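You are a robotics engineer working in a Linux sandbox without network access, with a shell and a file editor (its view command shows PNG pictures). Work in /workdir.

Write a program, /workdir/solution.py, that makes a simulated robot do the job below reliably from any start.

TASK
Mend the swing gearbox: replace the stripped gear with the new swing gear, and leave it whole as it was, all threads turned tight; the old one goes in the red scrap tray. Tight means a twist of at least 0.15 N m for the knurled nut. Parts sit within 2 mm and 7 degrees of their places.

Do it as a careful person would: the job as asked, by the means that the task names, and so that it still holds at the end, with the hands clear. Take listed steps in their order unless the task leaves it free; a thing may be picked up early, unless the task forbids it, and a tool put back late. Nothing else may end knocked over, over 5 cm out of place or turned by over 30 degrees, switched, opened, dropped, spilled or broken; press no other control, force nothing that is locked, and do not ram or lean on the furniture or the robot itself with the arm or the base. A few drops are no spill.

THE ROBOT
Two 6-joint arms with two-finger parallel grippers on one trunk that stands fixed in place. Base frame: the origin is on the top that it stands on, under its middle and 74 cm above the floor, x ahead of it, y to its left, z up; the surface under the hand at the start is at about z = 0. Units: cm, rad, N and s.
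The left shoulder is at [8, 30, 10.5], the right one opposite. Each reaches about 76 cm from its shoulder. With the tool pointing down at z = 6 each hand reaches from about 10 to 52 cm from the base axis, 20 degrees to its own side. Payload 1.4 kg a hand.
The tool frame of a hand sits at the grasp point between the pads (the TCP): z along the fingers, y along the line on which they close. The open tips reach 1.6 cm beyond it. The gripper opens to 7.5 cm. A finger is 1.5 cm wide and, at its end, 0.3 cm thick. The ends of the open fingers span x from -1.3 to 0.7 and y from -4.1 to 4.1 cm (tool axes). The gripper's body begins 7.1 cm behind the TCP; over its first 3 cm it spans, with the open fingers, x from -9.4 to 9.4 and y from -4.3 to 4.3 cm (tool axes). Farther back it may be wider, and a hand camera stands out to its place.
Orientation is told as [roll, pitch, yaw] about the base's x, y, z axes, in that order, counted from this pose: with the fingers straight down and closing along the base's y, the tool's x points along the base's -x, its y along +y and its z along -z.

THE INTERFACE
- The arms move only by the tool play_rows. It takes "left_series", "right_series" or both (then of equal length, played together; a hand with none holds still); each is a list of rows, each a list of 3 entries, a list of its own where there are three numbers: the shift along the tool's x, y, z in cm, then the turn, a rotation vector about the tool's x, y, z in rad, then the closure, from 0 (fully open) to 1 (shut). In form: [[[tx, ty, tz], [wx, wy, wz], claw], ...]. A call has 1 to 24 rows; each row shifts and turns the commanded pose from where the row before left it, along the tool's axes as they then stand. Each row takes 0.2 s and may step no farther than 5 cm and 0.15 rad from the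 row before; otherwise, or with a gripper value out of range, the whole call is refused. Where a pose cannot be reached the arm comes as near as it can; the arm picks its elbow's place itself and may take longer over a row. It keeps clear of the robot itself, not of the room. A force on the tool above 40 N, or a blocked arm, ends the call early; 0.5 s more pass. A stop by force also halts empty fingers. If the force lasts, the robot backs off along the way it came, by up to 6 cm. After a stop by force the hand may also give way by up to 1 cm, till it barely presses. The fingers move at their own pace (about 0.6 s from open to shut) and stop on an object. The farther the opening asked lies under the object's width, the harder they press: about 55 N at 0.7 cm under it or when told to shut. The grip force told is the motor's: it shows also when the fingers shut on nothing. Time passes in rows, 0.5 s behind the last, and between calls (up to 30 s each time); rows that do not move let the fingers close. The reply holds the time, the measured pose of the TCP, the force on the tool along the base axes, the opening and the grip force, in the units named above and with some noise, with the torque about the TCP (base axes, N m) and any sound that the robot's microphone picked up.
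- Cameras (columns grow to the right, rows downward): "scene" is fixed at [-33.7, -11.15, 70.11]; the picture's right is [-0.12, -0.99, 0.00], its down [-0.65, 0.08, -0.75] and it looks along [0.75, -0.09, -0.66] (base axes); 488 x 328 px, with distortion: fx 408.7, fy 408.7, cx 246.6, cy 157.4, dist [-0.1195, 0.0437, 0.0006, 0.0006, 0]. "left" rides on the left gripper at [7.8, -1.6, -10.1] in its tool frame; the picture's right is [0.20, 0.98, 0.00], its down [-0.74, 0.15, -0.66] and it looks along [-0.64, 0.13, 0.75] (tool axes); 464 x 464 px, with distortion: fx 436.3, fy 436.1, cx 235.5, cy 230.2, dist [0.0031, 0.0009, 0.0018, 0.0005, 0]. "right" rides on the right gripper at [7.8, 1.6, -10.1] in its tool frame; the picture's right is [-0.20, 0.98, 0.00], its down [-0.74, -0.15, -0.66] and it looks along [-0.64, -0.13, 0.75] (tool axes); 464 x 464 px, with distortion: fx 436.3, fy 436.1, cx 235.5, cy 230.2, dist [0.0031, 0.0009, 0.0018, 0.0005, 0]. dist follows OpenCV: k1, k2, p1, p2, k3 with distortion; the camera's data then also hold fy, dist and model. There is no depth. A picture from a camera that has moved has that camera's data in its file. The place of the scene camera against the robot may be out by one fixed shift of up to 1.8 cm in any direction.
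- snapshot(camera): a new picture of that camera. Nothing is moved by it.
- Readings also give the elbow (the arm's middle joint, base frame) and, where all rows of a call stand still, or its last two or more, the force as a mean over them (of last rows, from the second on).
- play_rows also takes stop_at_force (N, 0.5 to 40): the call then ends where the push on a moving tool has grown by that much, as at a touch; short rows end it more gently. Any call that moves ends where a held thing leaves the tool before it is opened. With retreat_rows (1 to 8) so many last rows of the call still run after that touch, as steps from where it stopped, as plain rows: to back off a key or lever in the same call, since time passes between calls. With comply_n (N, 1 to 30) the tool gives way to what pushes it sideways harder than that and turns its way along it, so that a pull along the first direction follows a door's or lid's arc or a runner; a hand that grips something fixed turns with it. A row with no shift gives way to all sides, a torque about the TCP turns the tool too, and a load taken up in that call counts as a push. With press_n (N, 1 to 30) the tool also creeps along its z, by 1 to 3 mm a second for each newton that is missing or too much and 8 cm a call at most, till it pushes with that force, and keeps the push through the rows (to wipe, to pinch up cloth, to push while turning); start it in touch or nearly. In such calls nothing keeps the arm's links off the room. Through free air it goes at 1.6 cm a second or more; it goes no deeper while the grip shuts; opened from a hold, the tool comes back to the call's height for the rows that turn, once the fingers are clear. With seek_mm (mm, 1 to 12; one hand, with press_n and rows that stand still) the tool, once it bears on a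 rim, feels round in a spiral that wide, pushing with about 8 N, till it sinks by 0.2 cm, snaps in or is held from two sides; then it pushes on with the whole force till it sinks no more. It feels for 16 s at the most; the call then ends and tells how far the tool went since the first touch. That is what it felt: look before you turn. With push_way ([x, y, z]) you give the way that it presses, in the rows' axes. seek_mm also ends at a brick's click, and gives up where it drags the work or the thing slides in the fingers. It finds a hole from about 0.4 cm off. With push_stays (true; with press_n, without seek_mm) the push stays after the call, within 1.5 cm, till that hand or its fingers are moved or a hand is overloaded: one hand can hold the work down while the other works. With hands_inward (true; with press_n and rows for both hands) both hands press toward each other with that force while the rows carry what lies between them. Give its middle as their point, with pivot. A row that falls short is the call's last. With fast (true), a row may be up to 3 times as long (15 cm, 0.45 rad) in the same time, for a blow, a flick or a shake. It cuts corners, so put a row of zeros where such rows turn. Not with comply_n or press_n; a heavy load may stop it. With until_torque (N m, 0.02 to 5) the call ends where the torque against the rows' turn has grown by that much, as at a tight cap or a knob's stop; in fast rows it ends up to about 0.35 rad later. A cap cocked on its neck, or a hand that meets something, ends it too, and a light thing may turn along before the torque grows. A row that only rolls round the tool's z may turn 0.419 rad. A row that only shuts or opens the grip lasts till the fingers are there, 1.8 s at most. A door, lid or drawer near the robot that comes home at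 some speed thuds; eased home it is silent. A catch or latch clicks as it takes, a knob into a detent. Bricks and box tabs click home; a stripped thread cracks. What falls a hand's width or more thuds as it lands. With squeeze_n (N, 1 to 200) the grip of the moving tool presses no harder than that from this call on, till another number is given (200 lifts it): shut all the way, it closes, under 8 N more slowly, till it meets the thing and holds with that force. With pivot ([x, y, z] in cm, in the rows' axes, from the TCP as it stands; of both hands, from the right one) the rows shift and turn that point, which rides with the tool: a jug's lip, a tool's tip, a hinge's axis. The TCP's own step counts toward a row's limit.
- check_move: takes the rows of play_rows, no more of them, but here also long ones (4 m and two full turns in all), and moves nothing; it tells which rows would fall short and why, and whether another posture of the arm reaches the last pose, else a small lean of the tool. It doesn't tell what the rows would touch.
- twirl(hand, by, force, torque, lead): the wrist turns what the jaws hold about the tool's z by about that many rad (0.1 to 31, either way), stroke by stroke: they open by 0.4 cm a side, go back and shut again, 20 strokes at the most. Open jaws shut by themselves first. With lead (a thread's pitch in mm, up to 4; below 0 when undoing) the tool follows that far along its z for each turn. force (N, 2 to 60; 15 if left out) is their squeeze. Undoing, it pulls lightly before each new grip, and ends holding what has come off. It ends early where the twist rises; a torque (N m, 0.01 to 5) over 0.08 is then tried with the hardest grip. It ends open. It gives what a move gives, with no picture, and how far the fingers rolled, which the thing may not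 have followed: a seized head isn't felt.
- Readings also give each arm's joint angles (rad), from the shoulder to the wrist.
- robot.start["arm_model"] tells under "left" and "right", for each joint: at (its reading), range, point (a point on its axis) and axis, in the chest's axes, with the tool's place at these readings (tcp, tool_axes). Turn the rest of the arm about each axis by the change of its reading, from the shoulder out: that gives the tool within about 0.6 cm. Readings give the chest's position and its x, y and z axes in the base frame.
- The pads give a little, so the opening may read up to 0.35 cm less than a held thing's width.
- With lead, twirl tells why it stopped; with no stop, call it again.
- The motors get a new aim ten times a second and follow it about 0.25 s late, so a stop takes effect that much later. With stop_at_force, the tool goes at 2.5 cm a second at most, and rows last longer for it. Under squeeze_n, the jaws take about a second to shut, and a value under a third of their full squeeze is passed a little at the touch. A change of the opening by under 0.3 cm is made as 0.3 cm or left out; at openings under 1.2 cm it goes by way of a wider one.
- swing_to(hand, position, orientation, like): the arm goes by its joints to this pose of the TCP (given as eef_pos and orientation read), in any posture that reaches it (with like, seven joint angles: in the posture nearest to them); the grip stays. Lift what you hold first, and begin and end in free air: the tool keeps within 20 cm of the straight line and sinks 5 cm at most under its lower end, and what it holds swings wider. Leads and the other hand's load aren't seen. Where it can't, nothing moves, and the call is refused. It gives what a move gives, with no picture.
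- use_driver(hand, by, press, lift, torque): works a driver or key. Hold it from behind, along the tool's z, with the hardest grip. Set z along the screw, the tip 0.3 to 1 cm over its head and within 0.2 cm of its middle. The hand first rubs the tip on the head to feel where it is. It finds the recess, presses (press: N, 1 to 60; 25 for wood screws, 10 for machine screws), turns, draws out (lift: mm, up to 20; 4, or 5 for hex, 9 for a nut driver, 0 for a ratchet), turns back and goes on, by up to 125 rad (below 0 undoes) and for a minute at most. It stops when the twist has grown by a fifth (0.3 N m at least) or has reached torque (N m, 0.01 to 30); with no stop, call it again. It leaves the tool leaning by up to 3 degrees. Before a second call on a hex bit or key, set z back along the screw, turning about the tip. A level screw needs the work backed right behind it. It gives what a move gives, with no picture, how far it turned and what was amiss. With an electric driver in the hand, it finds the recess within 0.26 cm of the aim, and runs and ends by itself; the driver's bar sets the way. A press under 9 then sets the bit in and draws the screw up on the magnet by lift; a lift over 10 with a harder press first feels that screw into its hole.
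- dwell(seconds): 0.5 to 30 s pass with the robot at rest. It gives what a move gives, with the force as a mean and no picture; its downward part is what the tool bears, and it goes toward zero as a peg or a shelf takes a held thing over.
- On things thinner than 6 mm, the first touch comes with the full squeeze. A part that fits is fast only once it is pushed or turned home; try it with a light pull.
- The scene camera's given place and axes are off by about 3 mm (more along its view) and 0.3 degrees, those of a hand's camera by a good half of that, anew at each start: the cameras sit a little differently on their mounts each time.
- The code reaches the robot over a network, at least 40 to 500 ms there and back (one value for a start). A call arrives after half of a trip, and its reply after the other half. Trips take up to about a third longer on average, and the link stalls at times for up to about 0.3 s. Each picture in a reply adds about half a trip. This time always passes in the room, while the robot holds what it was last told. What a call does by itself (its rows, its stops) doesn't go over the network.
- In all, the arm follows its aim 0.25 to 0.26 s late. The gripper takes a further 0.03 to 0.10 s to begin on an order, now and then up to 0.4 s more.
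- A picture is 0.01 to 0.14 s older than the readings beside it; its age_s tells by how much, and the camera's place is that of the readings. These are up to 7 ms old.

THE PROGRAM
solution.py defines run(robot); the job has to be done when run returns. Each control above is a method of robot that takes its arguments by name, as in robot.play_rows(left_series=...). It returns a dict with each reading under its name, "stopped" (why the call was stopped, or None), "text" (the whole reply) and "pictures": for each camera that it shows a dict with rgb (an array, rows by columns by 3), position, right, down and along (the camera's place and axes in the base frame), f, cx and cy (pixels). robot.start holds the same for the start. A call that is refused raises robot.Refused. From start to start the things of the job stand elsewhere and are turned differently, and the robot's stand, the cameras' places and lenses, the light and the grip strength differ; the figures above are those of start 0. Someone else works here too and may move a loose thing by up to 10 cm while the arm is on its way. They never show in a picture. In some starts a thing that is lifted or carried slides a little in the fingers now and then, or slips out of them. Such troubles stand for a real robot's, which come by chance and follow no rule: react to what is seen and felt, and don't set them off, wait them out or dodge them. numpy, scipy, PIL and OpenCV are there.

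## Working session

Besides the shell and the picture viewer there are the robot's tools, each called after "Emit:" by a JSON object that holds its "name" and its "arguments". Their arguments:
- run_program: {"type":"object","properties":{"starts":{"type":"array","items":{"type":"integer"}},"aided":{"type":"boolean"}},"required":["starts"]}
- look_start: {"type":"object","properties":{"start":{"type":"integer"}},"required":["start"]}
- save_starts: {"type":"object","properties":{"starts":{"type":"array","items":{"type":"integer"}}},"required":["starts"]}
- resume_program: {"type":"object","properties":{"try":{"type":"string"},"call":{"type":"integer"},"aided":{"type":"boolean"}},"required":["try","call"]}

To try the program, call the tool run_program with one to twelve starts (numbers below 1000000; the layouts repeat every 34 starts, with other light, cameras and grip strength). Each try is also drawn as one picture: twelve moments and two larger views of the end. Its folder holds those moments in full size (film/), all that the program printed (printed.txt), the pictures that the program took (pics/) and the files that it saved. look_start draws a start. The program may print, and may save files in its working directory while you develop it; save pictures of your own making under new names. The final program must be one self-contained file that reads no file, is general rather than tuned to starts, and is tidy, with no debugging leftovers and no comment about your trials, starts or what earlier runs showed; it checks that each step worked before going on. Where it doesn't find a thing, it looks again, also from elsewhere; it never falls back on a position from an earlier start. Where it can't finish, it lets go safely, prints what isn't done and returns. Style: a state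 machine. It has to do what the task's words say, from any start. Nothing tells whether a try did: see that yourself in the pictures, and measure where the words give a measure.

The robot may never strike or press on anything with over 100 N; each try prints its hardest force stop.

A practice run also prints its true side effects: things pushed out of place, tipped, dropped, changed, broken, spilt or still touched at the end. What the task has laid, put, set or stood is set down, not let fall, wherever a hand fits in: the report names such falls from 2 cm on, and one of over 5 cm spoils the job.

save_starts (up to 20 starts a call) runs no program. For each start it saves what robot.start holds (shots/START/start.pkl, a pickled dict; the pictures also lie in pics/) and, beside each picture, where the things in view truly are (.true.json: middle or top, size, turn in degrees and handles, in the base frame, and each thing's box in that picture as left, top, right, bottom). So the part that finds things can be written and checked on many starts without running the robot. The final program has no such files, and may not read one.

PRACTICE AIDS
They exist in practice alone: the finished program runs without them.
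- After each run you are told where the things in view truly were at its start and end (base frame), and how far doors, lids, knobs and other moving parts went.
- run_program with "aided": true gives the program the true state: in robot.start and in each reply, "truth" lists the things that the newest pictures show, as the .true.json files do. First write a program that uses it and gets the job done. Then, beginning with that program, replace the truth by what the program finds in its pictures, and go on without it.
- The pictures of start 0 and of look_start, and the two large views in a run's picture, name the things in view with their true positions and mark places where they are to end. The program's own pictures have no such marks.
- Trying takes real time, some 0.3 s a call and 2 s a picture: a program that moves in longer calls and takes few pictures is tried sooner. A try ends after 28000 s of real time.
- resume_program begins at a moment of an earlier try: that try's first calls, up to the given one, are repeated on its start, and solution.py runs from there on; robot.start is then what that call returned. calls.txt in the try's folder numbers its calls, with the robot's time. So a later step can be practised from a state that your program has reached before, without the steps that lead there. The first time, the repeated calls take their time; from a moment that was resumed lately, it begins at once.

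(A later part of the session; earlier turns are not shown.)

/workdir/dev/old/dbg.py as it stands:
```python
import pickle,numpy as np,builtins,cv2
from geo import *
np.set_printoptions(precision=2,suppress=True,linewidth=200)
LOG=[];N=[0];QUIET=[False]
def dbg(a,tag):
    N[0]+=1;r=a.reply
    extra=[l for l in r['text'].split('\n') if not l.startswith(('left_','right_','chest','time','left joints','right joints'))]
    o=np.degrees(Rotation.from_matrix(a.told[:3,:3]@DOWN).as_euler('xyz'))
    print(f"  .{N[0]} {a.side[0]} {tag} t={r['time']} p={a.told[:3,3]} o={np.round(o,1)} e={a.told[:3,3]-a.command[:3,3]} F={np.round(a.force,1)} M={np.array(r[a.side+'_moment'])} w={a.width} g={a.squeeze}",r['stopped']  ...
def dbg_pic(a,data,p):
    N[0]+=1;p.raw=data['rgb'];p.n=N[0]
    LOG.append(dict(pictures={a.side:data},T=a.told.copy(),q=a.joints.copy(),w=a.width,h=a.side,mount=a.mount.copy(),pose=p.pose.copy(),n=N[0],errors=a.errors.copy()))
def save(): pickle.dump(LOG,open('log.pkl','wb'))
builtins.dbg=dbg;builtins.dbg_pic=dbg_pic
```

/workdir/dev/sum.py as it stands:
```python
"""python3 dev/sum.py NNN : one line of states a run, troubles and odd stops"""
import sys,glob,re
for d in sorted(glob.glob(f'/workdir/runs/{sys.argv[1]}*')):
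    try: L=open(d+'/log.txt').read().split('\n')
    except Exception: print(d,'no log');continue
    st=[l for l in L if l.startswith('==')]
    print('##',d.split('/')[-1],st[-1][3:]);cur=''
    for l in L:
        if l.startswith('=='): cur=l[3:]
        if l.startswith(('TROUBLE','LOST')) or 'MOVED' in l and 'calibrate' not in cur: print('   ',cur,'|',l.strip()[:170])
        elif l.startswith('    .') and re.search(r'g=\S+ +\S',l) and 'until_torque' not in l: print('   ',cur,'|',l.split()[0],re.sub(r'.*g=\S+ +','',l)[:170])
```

Emit:
{"name": "run_program", "arguments": {"starts": [68,71,77,80,83,86]}}

```text
start 68: the program ran to its end; ended at 1131 s after 1015 calls; force stops 0; side effects: none; picture: runs/025_start68/film.png
truly, at the start (base frame, cm): swing gear case middle [31.4, -14.9, 3.8], turned -57.0 degrees; new swing gear middle [17.6, 5.2, 1.5], turned -41.0 degrees; worm wheel middle [28.3, -15.3, 5.6], turned -57.0 degrees; gearbox cover middle [29.1, -16.5, 6.5], turned -57.0 degrees; knurled nut middle [26.0, -11.8, 7.0], turned -57.0 degrees; knurled nut middle [32.1, -21.2, 7.0], turned -57.0 degrees; scrap top [52.8, -29.3, 0.4], turned -10.0 degrees; red scrap tray middle [52.8, -29.3, 1.2], turned -10.0 degrees; gearbox leaflet middle [54.9, 7.3, 13.3], turned -39.0 degrees; blue spares tray middle [17.6, 5.2, 0.6], turned -41.0 degrees
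truly, at the end (base frame, cm): swing gear case middle [31.4, -14.9, 3.8], turned -57.0 degrees; worm wheel middle [28.2, -15.3, 5.6], turned -61.0 degrees; gearbox cover middle [29.0, -16.5, 6.4], turned -57.0 degrees; knurled nut middle [26.0, -11.8, 7.0], turned 0.0 degrees; knurled nut middle [32.1, -21.2, 7.0], turned -5.0 degrees; stripped gear middle [52.5, -28.9, 1.5], turned -89.0 degrees; scrap top [52.8, -29.3, 0.4], turned -10.0 degrees; blue spares tray middle [17.6, 5.2, 0.6], turned -41.0 degrees; red scrap tray middle [52.8, -29.3, 1.2], turned -10.0 degrees; gearbox leaflet middle [54.9, 7.3, 13.3], turned -39.0 degrees
The gearbox is mended.

start 71: the program ran to its end; ended at 1408 s after 1098 calls; force stops 0; side effects: none; picture: runs/025_start71/film.png
truly, at the start (base frame, cm): swing gear case middle [39.3, 15.9, 3.8], turned -106.0 degrees; new swing gear middle [56.2, 39.3, 1.5], turned -118.0 degrees; worm wheel middle [37.0, 18.0, 5.6], turned -106.0 degrees; gearbox cover middle [36.6, 16.7, 6.5], turned -106.0 degrees; knurled nut middle [38.2, 22.0, 7.0], turned -106.0 degrees; knurled nut middle [35.1, 11.3, 7.0], turned -106.0 degrees; scrap top [19.7, 3.2, 0.4], turned -132.0 degrees; blue spares tray middle [56.2, 39.3, 0.6], turned -118.0 degrees; red scrap tray middle [19.7, 3.2, 1.2], turned -132.0 degrees; gearbox leaflet middle [56.5, -1.9, 13.3], turned -137.0 degrees
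truly, at the end (base frame, cm): swing gear case middle [39.3, 15.9, 3.8], turned -106.0 degrees; worm wheel middle [37.0, 18.0, 5.6], turned -110.0 degrees; gearbox cover middle [36.6, 16.7, 6.4], turned -106.0 degrees; knurled nut middle [38.2, 22.0, 7.0], turned -101.0 degrees; knurled nut middle [35.1, 11.3, 7.0], turned -74.0 degrees; stripped gear middle [19.6, 3.4, 1.5], turned -150.0 degrees; scrap top [19.7, 3.2, 0.4], turned -132.0 degrees; red scrap tray middle [19.7, 3.2, 1.2], turned -132.0 degrees; blue spares tray middle [56.2, 39.3, 0.6], turned -118.0 degrees
grasp: the new gear is not where it was
lift: the new gear does not come free
recover: the left arm was stopped: out of reach
The first nut does not look right down in its place.
The gearbox is mended.

start 77: the program ran to its end; ended at 1422 s after 1060 calls; force stops 0; side effects: none; picture: runs/025_start77/film.png
truly, at the start (base frame, cm): swing gear case middle [21.6, -6.1, 3.8], turned -68.0 degrees; new swing gear middle [12.5, 14.1, 1.5], turned -55.0 degrees; gearbox cover middle [19.0, -7.2, 6.5], turned -68.0 degrees; knurled nut middle [17.0, -2.0, 7.0], turned -68.0 degrees; scrap top [48.4, -19.0, 0.4], turned -67.0 degrees; red scrap tray middle [48.4, -19.0, 1.2], turned -67.0 degrees; gearbox leaflet middle [49.2, 18.1, 13.3], turned -53.0 degrees; blue spares tray middle [12.5, 14.1, 0.6], turned -55.0 degrees
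truly, at the end (base frame, cm): swing gear case middle [21.6, -6.2, 3.8], turned -68.0 degrees; gearbox cover middle [19.0, -7.2, 6.5], turned -68.0 degrees; knurled nut middle [17.0, -2.0, 7.0], turned -21.0 degrees; stripped gear middle [48.8, -17.7, 1.5], turned -120.0 degrees; scrap top [48.4, -19.0, 0.4], turned -67.0 degrees; blue spares tray middle [12.5, 14.1, 0.6], turned -55.0 degrees; red scrap tray middle [48.4, -19.0, 1.2], turned -67.0 degrees; gearbox leaflet middle [49.2, 18.1, 13.3], turned -53.0 degrees
The second nut does not look right down in its place.
The gearbox is mended.

start 80: the program ran to its end; ended at 1311 s after 1225 calls; force stops 0; side effects: none; picture: runs/025_start80/film.png
truly, at the start (base frame, cm): swing gear case middle [30.2, -10.9, 3.8], turned -22.0 degrees; new swing gear middle [19.6, 9.6, 1.5], turned -42.0 degrees; worm wheel middle [27.9, -13.0, 5.6], turned -22.0 degrees; gearbox cover middle [29.2, -13.5, 6.5], turned -22.0 degrees; knurled nut middle [24.0, -11.4, 7.0], turned -22.0 degrees; knurled nut middle [34.4, -15.6, 7.0], turned -22.0 degrees; scrap top [54.0, -28.1, 0.4], turned -32.0 degrees; red scrap tray middle [54.0, -28.1, 1.2], turned -32.0 degrees; blue spares tray middle [19.6, 9.6, 0.6], turned -42.0 degrees; gearbox leaflet middle [56.8, 7.0, 13.3], turned -54.0 degrees
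truly, at the end (base frame, cm): swing gear case middle [30.2, -10.9, 3.8], turned -22.0 degrees; gearbox cover middle [29.1, -13.5, 6.4], turned -22.0 degrees; knurled nut middle [24.0, -11.4, 7.0], turned 5.0 degrees; knurled nut middle [34.4, -15.6, 7.0], turned -1.0 degrees; stripped gear middle [53.3, -27.3, 1.5], turned -69.0 degrees; scrap top [54.0, -28.1, 0.4], turned -32.0 degrees; blue spares tray middle [19.6, 9.6, 0.6], turned -42.0 degrees; red scrap tray middle [54.0, -28.1, 1.2], turned -32.0 degrees
The gearbox is mended.

start 83: the program ran to its end; ended at 1101 s after 936 calls; force stops 0; side effects: none; picture: runs/025_start83/film.png
truly, at the start (base frame, cm): swing gear case middle [27.7, -18.3, 3.8], turned -86.0 degrees; new swing gear middle [19.6, 4.9, 1.5], turned -25.0 degrees; worm wheel middle [24.8, -17.1, 5.6], turned -86.0 degrees; gearbox cover middle [24.9, -18.5, 6.5], turned -86.0 degrees; knurled nut middle [24.5, -12.9, 7.0], turned -86.0 degrees; knurled nut middle [25.2, -24.1, 7.0], turned -86.0 degrees; scrap top [52.4, -25.2, 0.4], turned -43.0 degrees; red scrap tray middle [52.4, -25.2, 1.2], turned -43.0 degrees; blue spares tray middle [19.6, 4.9, 0.6], turned -25.0 degrees; gearbox leaflet middle [55.3, 6.9, 13.3], turned -54.0 degrees
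truly, at the end (base frame, cm): swing gear case middle [27.7, -18.3, 3.8], turned -87.0 degrees; worm wheel middle [24.8, -17.1, 5.6], turned -91.0 degrees; gearbox cover middle [24.8, -18.5, 6.5], turned -87.0 degrees; knurled nut middle [24.5, -12.9, 7.0], turned -49.0 degrees; knurled nut middle [25.2, -24.1, 7.0], turned -17.0 degrees; stripped gear middle [51.4, -24.1, 1.5], turned -130.0 degrees; scrap top [52.4, -25.2, 0.4], turned -43.0 degrees; blue spares tray middle [19.6, 4.9, 0.6], turned -25.0 degrees; red scrap tray middle [52.4, -25.2, 1.2], turned -43.0 degrees; gearbox leaflet middle [55.3, 6.9, 13.3], turned -54.0 degrees
put_aside: the place for the second nut is no longer bare
The second nut does not look right down in its place.
The gearbox is mended.

start 86: the program ran to its end; ended at 1345 s after 1013 calls; force stops 0; side effects: none; picture: runs/025_start86/film.png
truly, at the start (base frame, cm): swing gear case middle [23.5, -10.0, 3.8], turned -76.0 degrees; new swing gear middle [36.7, 15.6, 1.5], turned -63.0 degrees; worm wheel middle [20.4, -9.4, 5.6], turned -76.0 degrees; gearbox cover middle [20.8, -10.7, 6.5], turned -76.0 degrees; knurled nut middle [19.4, -5.3, 7.0], turned -76.0 degrees; knurled nut middle [22.1, -16.2, 7.0], turned -76.0 degrees; scrap top [32.4, -33.2, 0.4], turned -79.0 degrees; red scrap tray middle [32.4, -33.2, 1.2], turned -79.0 degrees; blue spares tray middle [36.7, 15.6, 0.6], turned -63.0 degrees; gearbox leaflet middle [62.5, -6.4, 13.3], turned -90.0 degrees
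truly, at the end (base frame, cm): swing gear case middle [23.5, -10.0, 3.8], turned -76.0 degrees; new swing gear middle [21.1, -12.2, 4.1], turned -61.0 degrees; worm wheel middle [20.4, -9.4, 5.6], turned -80.0 degrees; gearbox cover middle [20.8, -10.7, 6.4], turned -76.0 degrees; knurled nut middle [19.4, -5.3, 7.0], turned -78.0 degrees; knurled nut middle [22.1, -16.2, 7.0], turned -22.0 degrees; stripped gear middle [31.9, -32.5, 1.5], turned -141.0 degrees; scrap top [32.4, -33.2, 0.4], turned -79.0 degrees; red scrap tray middle [32.4, -33.2, 1.2], turned -79.0 degrees; blue spares tray middle [36.7, 15.6, 0.6], turned -63.0 degrees
grasp: the first nut is not where it was
The second nut does not look right down in its place.
The gearbox is mended.
```

```bash
cd /workdir; python3 dev/sum.py 025; for d in runs/025*; do echo $d; grep "^tighten\|^proud\|^sync" $d/log.txt | cut -c1-150 | awk '{k=$1; c[k]++; if(k!="sync"||c[k]<4) print}'; grep -c "^sync" $d/log.txt; done
```

```text
## 025_start68 inspect (call 1009, t=1122.4)
## 025_start71 inspect (call 1092, t=1398.7)
    grasp new gear (call 390, t=550.2) | TROUBLE the new gear is not where it was
    lift new gear (call 443, t=612.1) | TROUBLE the new gear does not come free
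    recover new gear (call 444, t=614.0) | .449 left hand out of reach, approached as far as the arm can: row 1 (row 1: joint 4 at its end (1 is at the shoulder); short by 0.5 cm and 0.0 rad)
    recover new gear (call 444, t=614.0) | TROUBLE the left arm was stopped: out of reach
## 025_start77 inspect (call 1054, t=1411.8)
## 025_start80 inspect (call 1219, t=1302.5)
    screw first nut (call 1104, t=1149.1) | .1195 stopped in row 14 (right hand): the held thing left the tool; the commanded pose is now the measured one stopped in row 14 (right hand): the held thing left the tool; the
## 025_start83 inspect (call 930, t=1093.5)
    put_aside second nut (call 263, t=361.3) | TROUBLE the place for the second nut is no longer bare
## 025_start86 inspect (call 1007, t=1335.2)
    grasp first nut (call 812, t=1079.1) | TROUBLE the first nut is not where it was
runs/025_start68
sync [-5. -2. 12. -8. -2. -3.]
sync [-10.  10.   3. -15.   1.  -4.]
sync [-13.   1.  -4.   3.   2. -10.]
proud 1.55 [0. 0.] [ 1.59 -0.04  4.55]
proud 1.69 [-0.14  0.  ] [1.6  0.17 4.69]
proud 0.11 [0.14 0.  ] [ 1.57 -0.06  3.11]
proud -0.06 [0. 0.] [-1.37  0.04  2.94]
proud 0.04 [0. 0.] [ 0.04 -0.01  5.44]
proud 0.22 [0. 0.] [-5.56  0.05  6.95]
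proud -0.13 [-0.14  0.  ] [-5.66  0.19  6.6 ]
tighten 0.25 stopped in row 19 (right hand): the torque grew by the amount asked; the commanded pose is now the measured one turned 3.31 time: 921.9
tighten 0.25 stopped in row 5 (right hand): the torque grew by the amount asked; the commanded pose is now the measured one turned 0.25 time: 932.0
proud 0.11 [0. 0.] [ 5.63 -0.01  6.84]
tighten 0.25 stopped in row 15 (right hand): the torque grew by the amount asked; the commanded pose is now the measured one turned 2.99 time: 1111.3
tighten 0.25 stopped in row 3 (right hand): the torque grew by the amount asked; the commanded pose is now the measured one turned 0.08 time: 1120.5
8
runs/025_start71
sync [-11.  -7.  12.  -3.  -3.  -6.]
sync [ -1.  -1. -12.   9.   0.  -8.]
sync [  8. -14.  -2.   5.   9.  10.]
proud 2.44 [0. 0.] [1.76 0.1  5.44]
proud 1.67 [-0.14  0.  ] [1.58 0.14 4.67]
proud 0.09 [0.14 0.  ] [ 1.6  -0.1   3.09]
proud -0.01 [0. 0.] [-1.39 -0.    2.99]
proud 0.00 [0. 0.] [-0.    0.01  5.4 ]
proud -0.06 [0. 0.] [-5.61  0.1   6.67]
tighten 0.25 stopped in row 5 (left hand): the torque grew by the amount asked; the commanded pose is now the measured one turned 0.34 time: 1102.3
tighten 0.25 stopped in row 3 (left hand): the torque grew by the amount asked; the commanded pose is now the measured one turned 0.09 time: 1112.5
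proud 0.16 [0. 0.] [5.61 0.   6.89]
proud 0.60 [-0.14  0.  ] [5.53 0.17 7.33]
proud 0.15 [0.14 0.  ] [ 5.61 -0.07  6.88]
tighten 0.25 None turned 4.06 time: 1364.7
tighten 0.25 stopped in row 21 (left hand): the torque grew by the amount asked; the commanded pose is now the measured one turned 3.48 time: 1385.8
tighten 0.25 stopped in row 3 (left hand): the torque grew by the amount asked; the commanded pose is now the measured one turned 0.04 time: 1396.7
21
runs/025_start77
sync [  9. -11.  14.  -2.  -4.   2.]
sync [  1.  10. -14.   8.  -3.   3.]
sync [ 6. -5. 18. -6.  1.  0.]
proud 1.65 [0. 0.] [1.44 0.12 4.65]
proud 1.64 [-0.14  0.  ] [1.37 0.13 4.64]
proud 0.07 [0.14 0.  ] [ 1.58 -0.01  3.07]
proud -0.01 [0. 0.] [-1.41  0.05  2.99]
proud -0.03 [0. 0.] [-0.07 -0.01  5.37]
proud 0.12 [0. 0.] [-5.61 -0.01  6.85]
tighten 0.25 stopped in row 20 (right hand): the torque grew by the amount asked; the commanded pose is now the measured one turned 3.33 time: 1119.8
tighten 0.25 stopped in row 3 (right hand): the torque grew by the amount asked; the commanded pose is now the measured one turned 0.07 time: 1131.3
proud 0.14 [0. 0.] [ 5.61 -0.03  6.87]
proud 0.54 [-0.14  0.  ] [5.46 0.08 7.27]
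proud 0.07 [0.14 0.  ] [ 5.63 -0.03  6.8 ]
tighten 0.25 stopped in row 3 (right hand): the torque grew by the amount asked; the commanded pose is now the measured one turned 0.11 time: 1399.5
tighten 0.25 stopped in row 3 (right hand): the torque grew by the amount asked; the commanded pose is now the measured one turned 0.12 time: 1409.1
10
runs/025_start80
sync [ -8.  12. -14.  11.   1.  -1.]
sync [ -2. -11.  15.  -6.   5.  -3.]
sync [  0.  -7.  26. -12.   7.  -3.]
proud 1.64 [0. 0.] [1.66 0.02 4.64]
proud 1.68 [-0.14  0.  ] [1.59 0.28 4.68]
proud 0.10 [0.14 0.  ] [ 1.58 -0.06  3.1 ]
proud -0.10 [0. 0.] [-1.4   0.07  2.9 ]
proud -0.10 [0. 0.] [-0.03  0.06  5.3 ]
proud -0.09 [0. 0.] [-5.55  0.11  6.64]
tighten 0.25 None turned 4.04 time: 918.8
tighten 0.25 stopped in row 6 (right hand): the torque grew by the amount asked; the commanded pose is now the measured one turned 0.32 time: 928.8
tighten 0.25 stopped in row 2 (right hand): the torque grew by the amount asked; the commanded pose is now the measured one turned 0.02 time: 936.2
proud 0.63 [0. 0.] [5.64 0.05 7.36]
proud 0.61 [-0.14  0.  ] [5.62 0.16 7.34]
proud 0.64 [0.14 0.  ] [5.61 0.01 7.37]
proud 0.59 [0.   0.14] [5.52 0.16 7.32]
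proud 0.67 [ 0.   -0.14] [ 5.73 -0.01  7.4 ]
proud 0.60 [0. 0.] [5.61 0.08 7.33]
proud 0.61 [-0.17  0.14] [5.45 0.13 7.34]
proud 0.61 [ 0.17 -0.14] [5.84 0.01 7.34]
proud 0.65 [-0.17 -0.14] [5.87 0.28 7.38]
proud 0.19 [0.17 0.14] [ 5.53 -0.11  6.92]
tighten 0.25 stopped in row 3 (right hand): the torque grew by the amount asked; the commanded pose is now the measured one turned 0.11 time: 1292.1
tighten 0.25 stopped in row 2 (right hand): the torque grew by the amount asked; the commanded pose is now the measured one turned 0.02 time: 1300.4
8
runs/025_start83
sync [-12.   1.  -7.   3.  -8. -13.]
sync [ -2.  18. -15.  14.   4.   6.]
proud 0.05 [0. 0.] [1.61 0.02 3.05]
proud -0.06 [0. 0.] [-1.45  0.02  2.94]
proud 0.02 [0. 0.] [-0.05  0.05  5.42]
proud 0.70 [0. 0.] [-5.68  0.1   7.43]
proud 0.66 [-0.14  0.  ] [-5.75  0.14  7.39]
proud 0.25 [0.14 0.  ] [-5.48 -0.14  6.98]
tighten 0.25 stopped in row 20 (right hand): the torque grew by the amount asked; the commanded pose is now the measured one turned 3.31 time: 866.5
tighten 0.25 stopped in row 2 (right hand): the torque grew by the amount asked; the commanded pose is now the measured one turned 0.02 time: 877.7
sync [ -4. -12.  -0.   2.   4.  -0.]
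proud 0.60 [0. 0.] [5.55 0.01 7.33]
proud 0.59 [-0.14  0.  ] [5.52 0.17 7.32]
proud 0.15 [0.14 0.  ] [ 5.68 -0.08  6.88]
tighten 0.25 stopped in row 15 (right hand): the torque grew by the amount asked; the commanded pose is now the measured one turned 2.99 time: 1081.6
tighten 0.25 stopped in row 3 (right hand): the torque grew by the amount asked; the commanded pose is now the measured one turned 0.12 time: 1091.5
4
runs/025_start86
sync [ 7. -4.  1. -3.  2. 18.]
sync [ -0. -13.  10.   4.   2.  -0.]
sync [-0. -8. 12. -4. -1.  3.]
proud -0.02 [0. 0.] [1.59 0.01 2.98]
proud -0.08 [0. 0.] [-1.42  0.01  2.92]
proud 0.01 [0. 0.] [-0.07  0.04  5.41]
proud -0.07 [0. 0.] [-5.72  0.01  6.66]
tighten 0.25 stopped in row 10 (right hand): the torque grew by the amount asked; the commanded pose is now the measured one turned 0.70 time: 1057.3
tighten 0.25 stopped in row 3 (right hand): the torque grew by the amount asked; the commanded pose is now the measured one turned 0.05 time: 1066.8
proud 0.52 [0. 0.] [5.58 0.05 7.25]
proud 0.57 [-0.14  0.  ] [5.44 0.16 7.3 ]
proud 0.16 [0.14 0.  ] [ 5.6  -0.06  6.89]
tighten 0.25 stopped in row 3 (right hand): the torque grew by the amount asked; the commanded pose is now the measured one turned 0.07 time: 1323.8
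tighten 0.25 stopped in row 3 (right hand): the torque grew by the amount asked; the commanded pose is now the measured one turned 0.05 time: 1333.0
11
```

```bash
cd /workdir && for s in 68 80 83; do echo == $s; grep "nut hand\|nut table\|^proud\|== insert.*nut\|== put_aside.*nut\|== grasp.*nut" runs/025_start$s/log.txt | awk '/^==/{printf "\n%s %s: ",$2,$3;n=0;next} /^proud/{printf "P%s ",$2;next} {n++; if(n<=4){gsub(/\[|\]/," ");printf "%s(%s) %s|%s; ",$4,$5,$6,$8}}'; echo; done; awk '/== grasp first nut/{c++} c==2' runs/025_start83/log.txt | cut -c1-140 | head -28
```

```text
== 68

grasp first: hand(0.70) -0.15|2.3; 
put_aside first: hand(0.74) -0.12|2.31; table(0.78) 25.07|-0.14; 
grasp second: hand(0.78) -0.04|2.14; 
put_aside second: hand(0.71) -0.05|2.15; table(0.80) 18.9|-0.12; P1.55 P1.69 P0.11 P-0.06 P0.04 table(0.69) 18.86|-0.13; 
grasp second: table(0.72) 18.84|-0.13; table(0.78) 18.8|-0.13; table(0.70) 18.84|-0.13; hand(0.70) -0.06|2.13; 
insert second: hand(0.76) -0.06|2.11; hand(0.72) -0.06|2.12; hand(0.75) -0.06|2.12; hand(0.74) -0.06|2.11; P0.22 P-0.13 
grasp first: table(0.77) 24.74|-0.15; table(0.76) 24.75|-0.15; table(0.69) 24.75|-0.14; hand(0.77) 0.03|2.17; 
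insert first: hand(0.74) 0.14|2.03; hand(0.71) 0.14|2.04; hand(0.72) 0.14|2.04; hand(0.71) 0.14|2.04; P0.11 
== 80

grasp first: hand(0.74) 0.|2.11; 
put_aside first: hand(0.75) 0.02|2.11; table(0.68) 25.96|-0.13; 
grasp second: hand(0.74) -0.12|2.13; 
put_aside second: hand(0.72) -0.12|2.14; table(0.69) 32.15|-0.22; P1.64 P1.68 P0.10 P-0.10 P-0.10 table(0.73) 32.21|-0.22; 
grasp second: table(0.73) 32.17|-0.22; table(0.69) 32.18|-0.22; table(0.71) 32.21|-0.22; hand(0.71) -0.08|1.96; 
insert second: hand(0.74) -0.05|1.96; hand(0.68) -0.07|1.96; P-0.09 table(0.69) 25.91|-0.14; 
grasp first: table(0.81) 25.79|-0.14; table(0.75) 25.81|-0.13; table(0.70) 25.76|-0.14; hand(0.73) -0.03|1.98; 
insert first: hand(0.76) 0.05|1.88; hand(0.71) 0.05|1.88; P0.63 hand(0.73) 0.05|1.88; hand(0.74) 0.06|1.88; P0.61 P0.64 P0.59 P0.67 P0.60 P0.61 P0.61 P0.65 P0.19 
== 83

grasp first: hand(0.73) 0.04|2.14; 
put_aside first: hand(0.84) 0.04|2.15; table(0.71) 28.99|-0.06; 
grasp second: hand(0.68) -0.14|2.13; 
put_aside second: hand(0.83) -0.13|2.13; hand(0.65) -0.13|2.15; hand(0.66) -0.13|2.15; 
put_aside second: hand(0.83) -0.13|2.13; table(0.52) 22.71|0.82; P0.05 P-0.06 P0.02 table(0.67) 22.61|0.81; 
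grasp second: table(0.59) 22.61|0.81; table(0.48) 22.58|0.8; table(0.48) 22.61|0.79; table(0.46) 22.68|0.79; 
insert second: hand(0.69) -0.27|2.64; hand(0.70) -0.27|2.64; hand(0.71) -0.27|2.64; P0.70 hand(0.73) -0.27|2.64; P0.66 P0.25 
grasp first: table(0.79) 28.52|-0.07; table(0.72) 28.52|-0.07; table(0.72) 28.53|-0.07; hand(0.80) -0.07|1.98; 
insert first: hand(0.73) 0.06|1.84; hand(0.71) 0.05|1.86; hand(0.70) 0.05|1.85; hand(0.70) 0.05|1.85; P0.60 P0.59 P0.15 
== grasp first nut (call 757, t=889.3)
    .758 r1  t=890.8 p=[ 26.3  -30.72  12.14] s=[-2.  4.  1.] e=[-0.01  0.13  0.  ] F=[-2.  0. -0.] Mz=0.01 w=3.07 g=0.0 
    .759 r6  t=892.6 p=[ 30.48 -31.05   5.74] s=[2. 5. 1.] e=[ 0.07  0.16 -0.  ] F=[1. 0. 1.] Mz=-0.02 w=3.07 g=0.1 
  #760 first nut table 0.79 [ 28.52 -31.    -0.07] [-0.  0.] 136
    .761 r2  t=893.8 p=[ 30.58 -30.93   3.77] s=[2. 5. 1.] e=[0.13 0.08 0.04] F=[ 0. -0.  2.] Mz=0.0 w=3.07 g=0.1 
    .762 r1  t=894.6 p=[ 30.43 -31.05   3.69] s=[2. 4. 1.] e=[ 0.08  0.02 -0.01] F=[2. 0. 0.] Mz=-0.05 w=3.07 g=0.0 
  #763 first nut table 0.72 [ 28.52 -31.1   -0.07] [-0. -0.] 136
line_up [-0.03  0.07 -0.05] [0.14 0.04 0.17]
    .764 r2  t=895.8 p=[ 30.45 -30.99   3.19] s=[2. 5. 1.] e=[0.07 0.12 0.09] F=[-0. -0.  0.] Mz=-0.04 w=3.07 g=0.1 
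    .765 r2  t=896.8 p=[ 30.45 -31.07   2.61] s=[2. 4. 1.] e=[0.05 0.12 0.11] F=[2. 1. 1.] Mz=-0.04 w=3.07 g=0.1 
    .766 r2  t=897.8 p=[ 30.49 -31.06   2.27] s=[2. 4. 1.] e=[0.07 0.16 0.16] F=[ 0.  0. -1.] Mz=-0.04 w=3.07 g=0.1 
    .767 r1  t=898.6 p=[ 30.5 -31.1   2.2] s=[2. 4. 0.] e=[0.09 0.17 0.16] F=[-1.  0.  1.] Mz=0.0 w=3.07 g=0.1 
  #768 first nut table 0.72 [ 28.53 -31.04  -0.07] [-0.  0.] 136
line_up [ 0.01 -0.05  0.03] [-0.23  0.04 -0.17]
    .769 r1 {'squeeze_n': 25} t=900.1 p=[ 30.42 -31.1    1.99] s=[2. 4. 0.] e=[ 0.01  0.17 -0.05] F=[-3.  1.  0.] Mz=-0.04 w=2.15 g=23.4 
== lift first nut (call 769, t=900.1)
    .770 r4  t=901.5 p=[ 30.33 -31.11   3.71] s=[2. 3. 0.] e=[-0.05  0.16 -0.29] F=[-0.  0. -1.] Mz=0.0 w=2.15 g=22.9 
== deliver first nut (call 770, t=901.5)
  #771 first nut hand 0.80 [-0.07 -0.01  1.98] [ 0.5 -0. ] 45
== insert first nut (call 771, t=901.5)
sync [ -4. -12.  -0.   2.   4.  -0.]
    .772 r13  t=904.9 p=[ 25.32 -23.58  12.28] s=[28.  4.  1.] e=[ 0.11  0.08 -0.01] F=[1. 0. 1.] Mz=-0.02 w=2.15 g=23.2 
  #773 first nut hand 0.73 [0.06 0.01 1.84] [-3.3 -0. ] 45
  #773 box 0.87/218 d=[ 0.17 -0.31 -0.08] [-0.3 -1.1  0.6] z=-0.08 tilt=0.5 
    .774 r2  t=906.5 p=[ 25.15 -23.58  10.06] s=[29.  7.  2.] e=[0.08 0.07 0.09] F=[1. 1. 1.] Mz=0.0 w=2.15 g=22.7 
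    .775 r1  t=907.3 p=[ 25.07 -23.62   9.63] s=[29.  7.  2.] e=[0.07 0.08 0.05] F=[ 1. -0.  1.] Mz=0.01 w=2.15 g=23.1 
    .776 r1  t=908.0 p=[ 25.08 -23.65   9.63] s=[29.  7.  2.] e=[0.08 0.07 0.09] F=[0. 0. 1.] Mz=0.0 w=2.15 g=23.4 
    .777 r1  t=908.8 p=[ 25.11 -23.68   9.54] s=[29.  7.  2.] e=[0.12 0.04 0.05] F=[0. 0. 0.] Mz=-0.03 w=2.15 g=23.7 
```

```bash
cd /workdir && awk '/== tighten/{c++} c==2' runs/025_start80/log.txt | cut -c1-170 | head -30; grep -n -B12 -A14 "left the tool" runs/025_start80/log.txt | cut -c1-150
```

```text
== tighten first nut (call 1205, t=1289.5)
    .1206 r1 {'squeeze_n': 55} t=1290.7 p=[ 34.61 -14.24   8.95] s=[119.   2.  -0.] e=[-0.2   0.25  0.07] F=[-1.  0.  1.] Mz=0.04 w=2.14 g=52.6 
    .1207 r24 {'fast': False, 'until_torque': 0.25} t=1292.1 p=[ 34.59 -14.17   8.93] s=[112.   2.   0.] e=[0.4  0.73 0.41] F=[0. 1. 1.] Mz=0.02 w=2.14 g=53.2 stopped in 
tighten 0.25 stopped in row 3 (right hand): the torque grew by the amount asked; the commanded pose is now the measured one turned 0.11 time: 1292.1
    .1208 r1  t=1293.0 p=[ 34.6  -14.17   8.93] s=[112.   2.   0.] e=[0.01 0.   0.  ] F=[ 1. -0.  0.] Mz=0.0 w=3.13 g=0.1 
    .1209 r2  t=1294.0 p=[ 34.54 -14.27  10.25] s=[113.   2.   0.] e=[-0.04 -0.1  -0.28] F=[-2. -1. -1.] Mz=-0.04 w=3.13 g=0.0 
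    .1210 r1 {'fast': True} t=1294.8 p=[ 34.61 -14.13  10.48] s=[119.   2.  -0.] e=[ 0.05  0.02 -0.08] F=[0. 0. 1.] Mz=-0.03 w=3.13 g=0.1 
  #1211 box 0.86/188 d=[ 0.19 -0.06  0.  ] [-0.   0.  -0.3] z=0.01 tilt=0.1 
  #1211 first nut place 0.71 [ 5.59 -0.02  6.38] [-0.  -0.1] 0
    .1212 r1  t=1295.8 p=[ 34.67 -14.2   10.28] s=[119.   2.   0.] e=[ 0.02  0.04 -0.07] F=[2. 2. 1.] Mz=-0.05 w=3.13 g=0.1 
    .1213 r2  t=1296.8 p=[ 34.7  -14.15   9.12] s=[119.   3.   0.] e=[-0.02  0.08  0.1 ] F=[1. 1. 1.] Mz=-0.03 w=3.13 g=0.0 
    .1214 r1  t=1297.5 p=[ 34.67 -14.22   8.93] s=[119.   3.  -0.] e=[-0.07  0.08 -0.  ] F=[-1. -0. -0.] Mz=0.03 w=3.13 g=0.0 
    .1215 r1  t=1298.3 p=[ 34.68 -14.27   9.  ] s=[119.   2.  -0.] e=[-0.1   0.04 -0.  ] F=[-1.  1. -0.] Mz=-0.03 w=3.13 g=0.1 
    .1216 r1 {'squeeze_n': 55} t=1299.3 p=[ 34.67 -14.28   8.99] s=[119.   2.  -0.] e=[-0.11  0.03 -0.01] F=[0. 1. 0.] Mz=0.03 w=2.11 g=53.1 
    .1217 r24 {'fast': False, 'until_torque': 0.25} t=1300.4 p=[ 34.64 -14.23   9.  ] s=[117.   2.  -0.] e=[-0.08  0.76  0.36] F=[1. 0. 1.] Mz=-0.06 w=2.09 g=53.1 stopped
tighten 0.25 stopped in row 2 (right hand): the torque grew by the amount asked; the commanded pose is now the measured one turned 0.02 time: 1300.4
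    .1218 r1  t=1301.4 p=[ 34.64 -14.16   9.  ] s=[118.   3.  -0.] e=[0.   0.07 0.  ] F=[-0.  0.  1.] Mz=-0.06 w=3.1 g=0.0 
    .1219 r3  t=1302.5 p=[ 34.5  -14.28  10.72] s=[118.   2.  -0.] e=[-0.13 -0.04 -0.28] F=[-0.  1. -1.] Mz=0.0 w=3.1 g=0.1 
== next_step first nut (call 1219, t=1302.5)
== inspect (call 1219, t=1302.5)
    .1220 r1  t=1303.7 p=[ 34.51 -14.23  11.  ] s=[118.   2.  -0.] e=[-0.12  0.01 -0.  ] F=[-0. -1.  0.] Mz=0.0 w=7.51 g=0.0 
    .1221 r19  t=1308.1 p=[ 24.84 -14.78  14.12] s=[ 6.  3. -0.] e=[ 0.06  0.08 -0.07] F=[1. 1. 0.] Mz=0.05 w=7.51 g=0.1 
  #1222 box 0.86/270 d=[-0.16 -0.02 -0.02] [ 0.4  0.1 -0. ] z=-0.01 tilt=0.2 
  #1223 box 0.86/276 d=[-0.  0.  0.] [ 0.  0. -0.] z=-0.01 tilt=0.2 
  #1223 first nut place 0.84 [ 5.6  -0.01  6.28] [ 0. -0.] -0
  #1223 second nut place 0.76 [-5.6  -0.    6.25] [-0. -0.] 0
  #1223 cover place 0.76 [-0.05 -0.09  5.42] [ 0. -0.] -0
sync [-2. -1. -2.  5.  2. 13.]
    .1224 r9  t=1311.1 p=[ 21.49 -30.42  15.78] s=[ 7. 10. -0.] e=[ 0.19  0.03 -0.12] F=[ 1.  0. -0.] Mz=0.02 w=7.51 g=0.1 
1478-  #1184 first nut place 0.69 [ 5.59 -0.02  6.42] [-0.  -0.1] -0
1479-    .1185 r2  t=1261.2 p=[ 34.7  -14.06   9.24] s=[119.   3.   0.] e=[-0.02  0.17  0.19] F=[0. 1. 1.] Mz=-0.04 w=3.1 g=0.0 
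1480-    .1186 r1  t=1262.0 p=[ 34.66 -14.21   9.06] s=[119.   3.   0.] e=[-0.08  0.16  0.15] F=[-0.  0.  1.] Mz=0.03 w=3.1 g=0.1 
1481-    .1187 r1 {'squeeze_n': 20} t=1263.6 p=[ 34.57 -14.17   8.85] s=[119.   3.   0.] e=[-0.17  0.2  -0.06] F=[-0. -0. -0.] Mz=0.0 w=2.2 g=16.0 
1482-    .1188 r15 {'fast': True} t=1267.7 p=[ 34.14 -14.81   8.64] s=[-112.    2.   -1.] e=[-0.28 -0.03 -0.15] F=[-0. -1.  0.] Mz=0.02 w=2.18 g=17.3 
1483-    .1189 r1  t=1268.7 p=[ 34.23 -14.7    8.66] s=[-113.    3.   -1.] e=[-0.19  0.08 -0.13] F=[2. 0. 0.] Mz=0.02 w=3.08 g=0.0 
1484-    .1190 r2  t=1269.7 p=[ 34.21 -14.73   9.99] s=[-113.    3.   -1.] e=[-0.2   0.05 -0.27] F=[ 1.  0. -2.] Mz=0.0 w=3.08 g=0.1 
1485-    .1191 r12 {'fast': True} t=1272.7 p=[ 34.57 -14.18  10.15] s=[119.   2.   0.] e=[-0.16  0.2  -0.17] F=[-1. -1. -1.] Mz=-0.04 w=3.08 g=0.1 
1486-  #1192 box 0.85/186 d=[-0.06  0.   -0.05] [-0.1 -0.1  0.2] z=-0.03 tilt=0.2 
1487-  #1192 first nut place 0.69 [ 5.59 -0.02  6.38] [-0.  -0.1] 0
1488-    .1193 r2  t=1273.9 p=[ 34.66 -14.15   8.98] s=[119.   3.   0.] e=[-0.    0.03  0.01] F=[2. 1. 1.] Mz=0.02 w=3.08 g=0.1 
1489-    .1194 r1 {'squeeze_n': 20} t=1275.2 p=[ 34.58 -14.18   8.83] s=[119.   3.   0.] e=[-0.08 -0.   -0.14] F=[2. 1. 0.] Mz=-0.03 w=2.2 g=15.5 
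1490:    .1195 r15 {'fast': True} t=1279.5 p=[ 34.97 -16.66   8.49] s=[-91.   3.  -5.] e=[ 0.71 -1.84 -0.36] F=[-0. -0. -1.] Mz=0.0 w=0.0 g=13.1 stopp
1491-    .1196 r1  t=1280.5 p=[ 34.94 -16.44   8.52] s=[-92.   3.  -4.] e=[-0.03  0.22  0.03] F=[ 1. -0. -0.] Mz=0.05 w=3.1 g=0.0 
1492-    .1197 r2  t=1281.5 p=[ 34.77 -16.51  10.02] s=[-91.   2.  -4.] e=[-0.19  0.15 -0.1 ] F=[ 0.  0. -2.] Mz=0.03 w=3.1 g=0.1 
1493-    .1198 r11 {'fast': True} t=1284.3 p=[ 33.09 -12.55  10.38] s=[112.   1.   5.] e=[-0.15  0.49  0.17] F=[3. 1. 2.] Mz=-0.01 w=3.1 g=0.1 
1494-sync [-7.  1.  7. -0. 15. -2.]
1495-  #1199 box 0.86/161 d=[-0.12  0.05  0.04] [ 0.1 -0.   0.2] z=0.01 tilt=0.1 
1496-  #1199 first nut place 0.73 [ 5.6  -0.01  6.32] [-0. -0.] 0
1497-    .1200 r2  t=1285.5 p=[ 34.4  -13.72  10.23] s=[118.   3.   1.] e=[-0.16  0.35  0.08] F=[-2. -1. -2.] Mz=-0.07 w=3.1 g=0.1 
1498-    .1201 r1  t=1286.2 p=[ 34.58 -13.97  10.2 ] s=[119.   3.  -0.] e=[-0.11  0.39  0.1 ] F=[ 0.  0. -0.] Mz=-0.02 w=3.1 g=0.0 
1499-    .1202 r2  t=1287.2 p=[ 34.49 -13.82   9.28] s=[118.   3.   1.] e=[-0.08  0.25  0.33] F=[1. 1. 0.] Mz=0.01 w=3.1 g=0.0 
1500-    .1203 r1  t=1288.0 p=[ 34.41 -13.88   8.83] s=[119.   3.   0.] e=[-0.22  0.39  0.14] F=[-2. -1. -0.] Mz=0.04 w=3.1 g=0.1 
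1501-    .1204 r1  t=1288.8 p=[ 34.49 -13.99   8.84] s=[119.   3.   0.] e=[-0.26  0.44  0.05] F=[ 0. -0. -1.] Mz=-0.04 w=3.1 g=0.1 
1502-    .1205 r1  t=1289.5 p=[ 34.65 -14.06   8.99] s=[119.   3.  -0.] e=[-0.16  0.43  0.11] F=[3. 2. 0.] Mz=-0.03 w=3.1 g=0.0 
1503-== tighten first nut (call 1205, t=1289.5)
1504-    .1206 r1 {'squeeze_n': 55} t=1290.7 p=[ 34.61 -14.24   8.95] s=[119.   2.  -0.] e=[-0.2   0.25  0.07] F=[-1.  0.  1.] Mz=0.04 w=2.14 g=52.6 
```

```bash
cd /workdir && ls && ls dev && wc -l dev/*.py && cat dev/main.py && cat dev/dbg.py
```

```text
dev
mont.py
pics
runs
shots
solution.py
start0
tmp
__pycache__
arm.py
bench.py
cam.py
data.py
dbg.py
exp.py
geo.py
job.py
kin.py
lib.py
main.py
models.py
old
parts.py
plot.py
show.py
sum.py
t1.py
t10.py
t11.py
t12.py
t13.py
t14.py
t15.py
t16.py
t17.py
t18.py
t19.py
t2.py
t20.py
t21.py
t22.py
t23.py
t24.py
t25.py
t3.py
t4.py
t5.py
t6.py
t7.py
t8.py
t9.py
tool.py
vis.py
   322 dev/arm.py
   260 dev/bench.py
    15 dev/cam.py
    17 dev/data.py
    51 dev/dbg.py
    47 dev/exp.py
    75 dev/geo.py
   423 dev/job.py
    42 dev/kin.py
    38 dev/lib.py
     5 dev/main.py
    93 dev/models.py
    81 dev/parts.py
     7 dev/plot.py
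    26 dev/show.py
    11 dev/sum.py
    17 dev/t1.py
    14 dev/t10.py
    27 dev/t11.py
    29 dev/t12.py
    37 dev/t13.py
    12 dev/t14.py
    36 dev/t15.py
    17 dev/t16.py
    24 dev/t17.py
    14 dev/t18.py
    26 dev/t19.py
    27 dev/t2.py
    17 dev/t20.py
    12 dev/t21.py
     9 dev/t22.py
    13 dev/t23.py
    16 dev/t24.py
    25 dev/t25.py
    20 dev/t3.py
    35 dev/t4.py
    34 dev/t5.py
    52 dev/t6.py
    32 dev/t7.py
    33 dev/t8.py
    15 dev/t9.py
    56 dev/tool.py
   331 dev/vis.py
  2493 total
import sys;sys.path.insert(0,'/workdir/dev')
import dbg,job
def run(robot):
    try: job.run(robot)
    finally: dbg.save()
import pickle,numpy as np,builtins,cv2,os
from geo import *
np.set_printoptions(precision=2,suppress=True,linewidth=220)
LOG=[];N=[0];F=[None];JOB=[None];STATES=[]
def dbg_log(*a):
    if F[0] is None: F[0]=open('log.txt','w')
    print(*a,file=F[0],flush=True)
def dbg(a,n,opt):
    N[0]+=1;r=a.reply
    extra=[l for l in r['text'].split('\n') if not l.startswith(('left_','right_','chest','time','left joints','right joints'))]
    dbg_log(f"    .{N[0]} {a.side[0]}{n} {opt or ''} t={r['time']} p={a.told[:3,3]} s={np.round(np.degrees(a.stance(a.told)))} e={a.told[:3,3]-a.command[:3,3]} F={np.round(r[a.side+'_force'])} Mz={r[a.side+'_moment'][2]} w={a.width} g={r[a.side+'_grasp_force']}",r['stopped'] or '',*extra)
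def dbg_pic(a,data,p):
    N[0]+=1;p.n=N[0];ok,png=cv2.imencode('.png',data['rgb'])
    p.rec=dict(data={k:v for k,v in data.items() if k!='rgb'},png=png,T=a.told.copy(),w=a.width,h=a.side,mount=a.mount.copy(),pose=p.pose.copy(),n=N[0],errors=a.errors.copy(),fits=[],state=STATES[-1][1] if STATES else '');LOG.append(p.rec)
def dbg_sync(a,now,asked):
    if abs(asked-now).max()>0.012: dbg_log('sync',(1000*(asked-now)).round())
def dbg_note(p,**k): p.__dict__.update(k)
def dbg_box(b,p,seen,change,moved):
    p.rec['fits'].append(('box',seen,[(q.name,q.at,q.pose) for q in b.parts]));p.rec['pose']=p.pose.copy()
    dbg_log(f"  #{p.n} box {getattr(p,'box',0):.2f}/{getattr(p,'count',0)} d={change[:3]} {np.degrees(change[3:]).round(1)} z={b.box[2,3]:.2f} tilt={np.degrees(tilt(b.box)):.1f}",'MOVED' if moved else '')
def dbg_part(b,p,part,seen,share,pose):
    if seen is not None: p.rec['fits'].append((part.name,seen,share))
    dbg_log(f"  #{p.n} {part.name} {part.at.split()[-1]} {share:.2f}",*([] if pose is None else [pose[:3,3],np.degrees(pose[:2,2]).round(1),'%.0f'%np.degrees(heading(pose))]))
def dbg_state(j,state):
    JOB[0]=j;name=state.__name__+(' '+j.part.name if j.steps else '')
    dbg_log(f"== {name} (call {N[0]}, t={j.arm.reply['time'] if j.arm else 0})")
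    snap=dict(parts=[(p.at,p.pose) for p in j.parts],steps=len(j.steps),side=j.arm and j.arm.side,arms=[{k:getattr(a,k) for k in('errors','spread','command','claw','mount','told_mount','mount_share','chain')} for a in j.arms],
              rest={k:v for k,v in j.__dict__.items() if k not in('robot','arms','arm','nuts','cover','wheel','old_gear','new_gear','parts','steps')})
    STATES.append((N[0],name,pickle.dumps(snap)))
def dbg_plan(j):
    pal=np.array([[0,0,0],[90,140,190],[0,0,255],[255,0,0],[200,200,200]],np.uint8);cv2.imwrite('plan.png',cv2.resize(pal[j.plan.colours][::-1,::-1],None,fx=4,fy=4,interpolation=0))
def save(): pickle.dump(LOG,open('log.pkl','wb'));pickle.dump(STATES,open('states.pkl','wb'))
for k,v in list(globals().items()):
    if k.startswith('dbg'): setattr(builtins,k,v)
def restore(robot,run,call=None,name=None,nth=0):
    """a Job as it was at the last state begun at or before dbg call number `call`"""
    import job,glob
    d=glob.glob(f'/workdir/runs/{run}*')[0];S=pickle.load(open(d+'/states.pkl','rb'))
    n,nm,blob=[s for s in S if s[0]<=call][-1] if name is None else [s for s in S if s[1]==name and (call is None or s[0]==call)][nth]
    snap=pickle.loads(blob);now=robot.start
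    robot_start=pickle.load(open('/workdir/shots/0/start.pkl','rb'))
    class R: start=robot_start
    j=job.Job(R);j.robot=robot;j.__dict__.update(snap['rest'])
    for p,(at,pose) in zip(j.parts,snap['parts']): p.at,p.pose=at,pose
    j.steps=j.steps[len(j.steps)-snap['steps']:]
    for a,s in zip(j.arms,snap['arms']):
        a.__dict__.update(s);a.robot=robot
        if now is not None: a.read(now)
        if a.side==snap['side']: j.arm=a
    N[0]=n
    return j,getattr(j,nm.split()[0])
```

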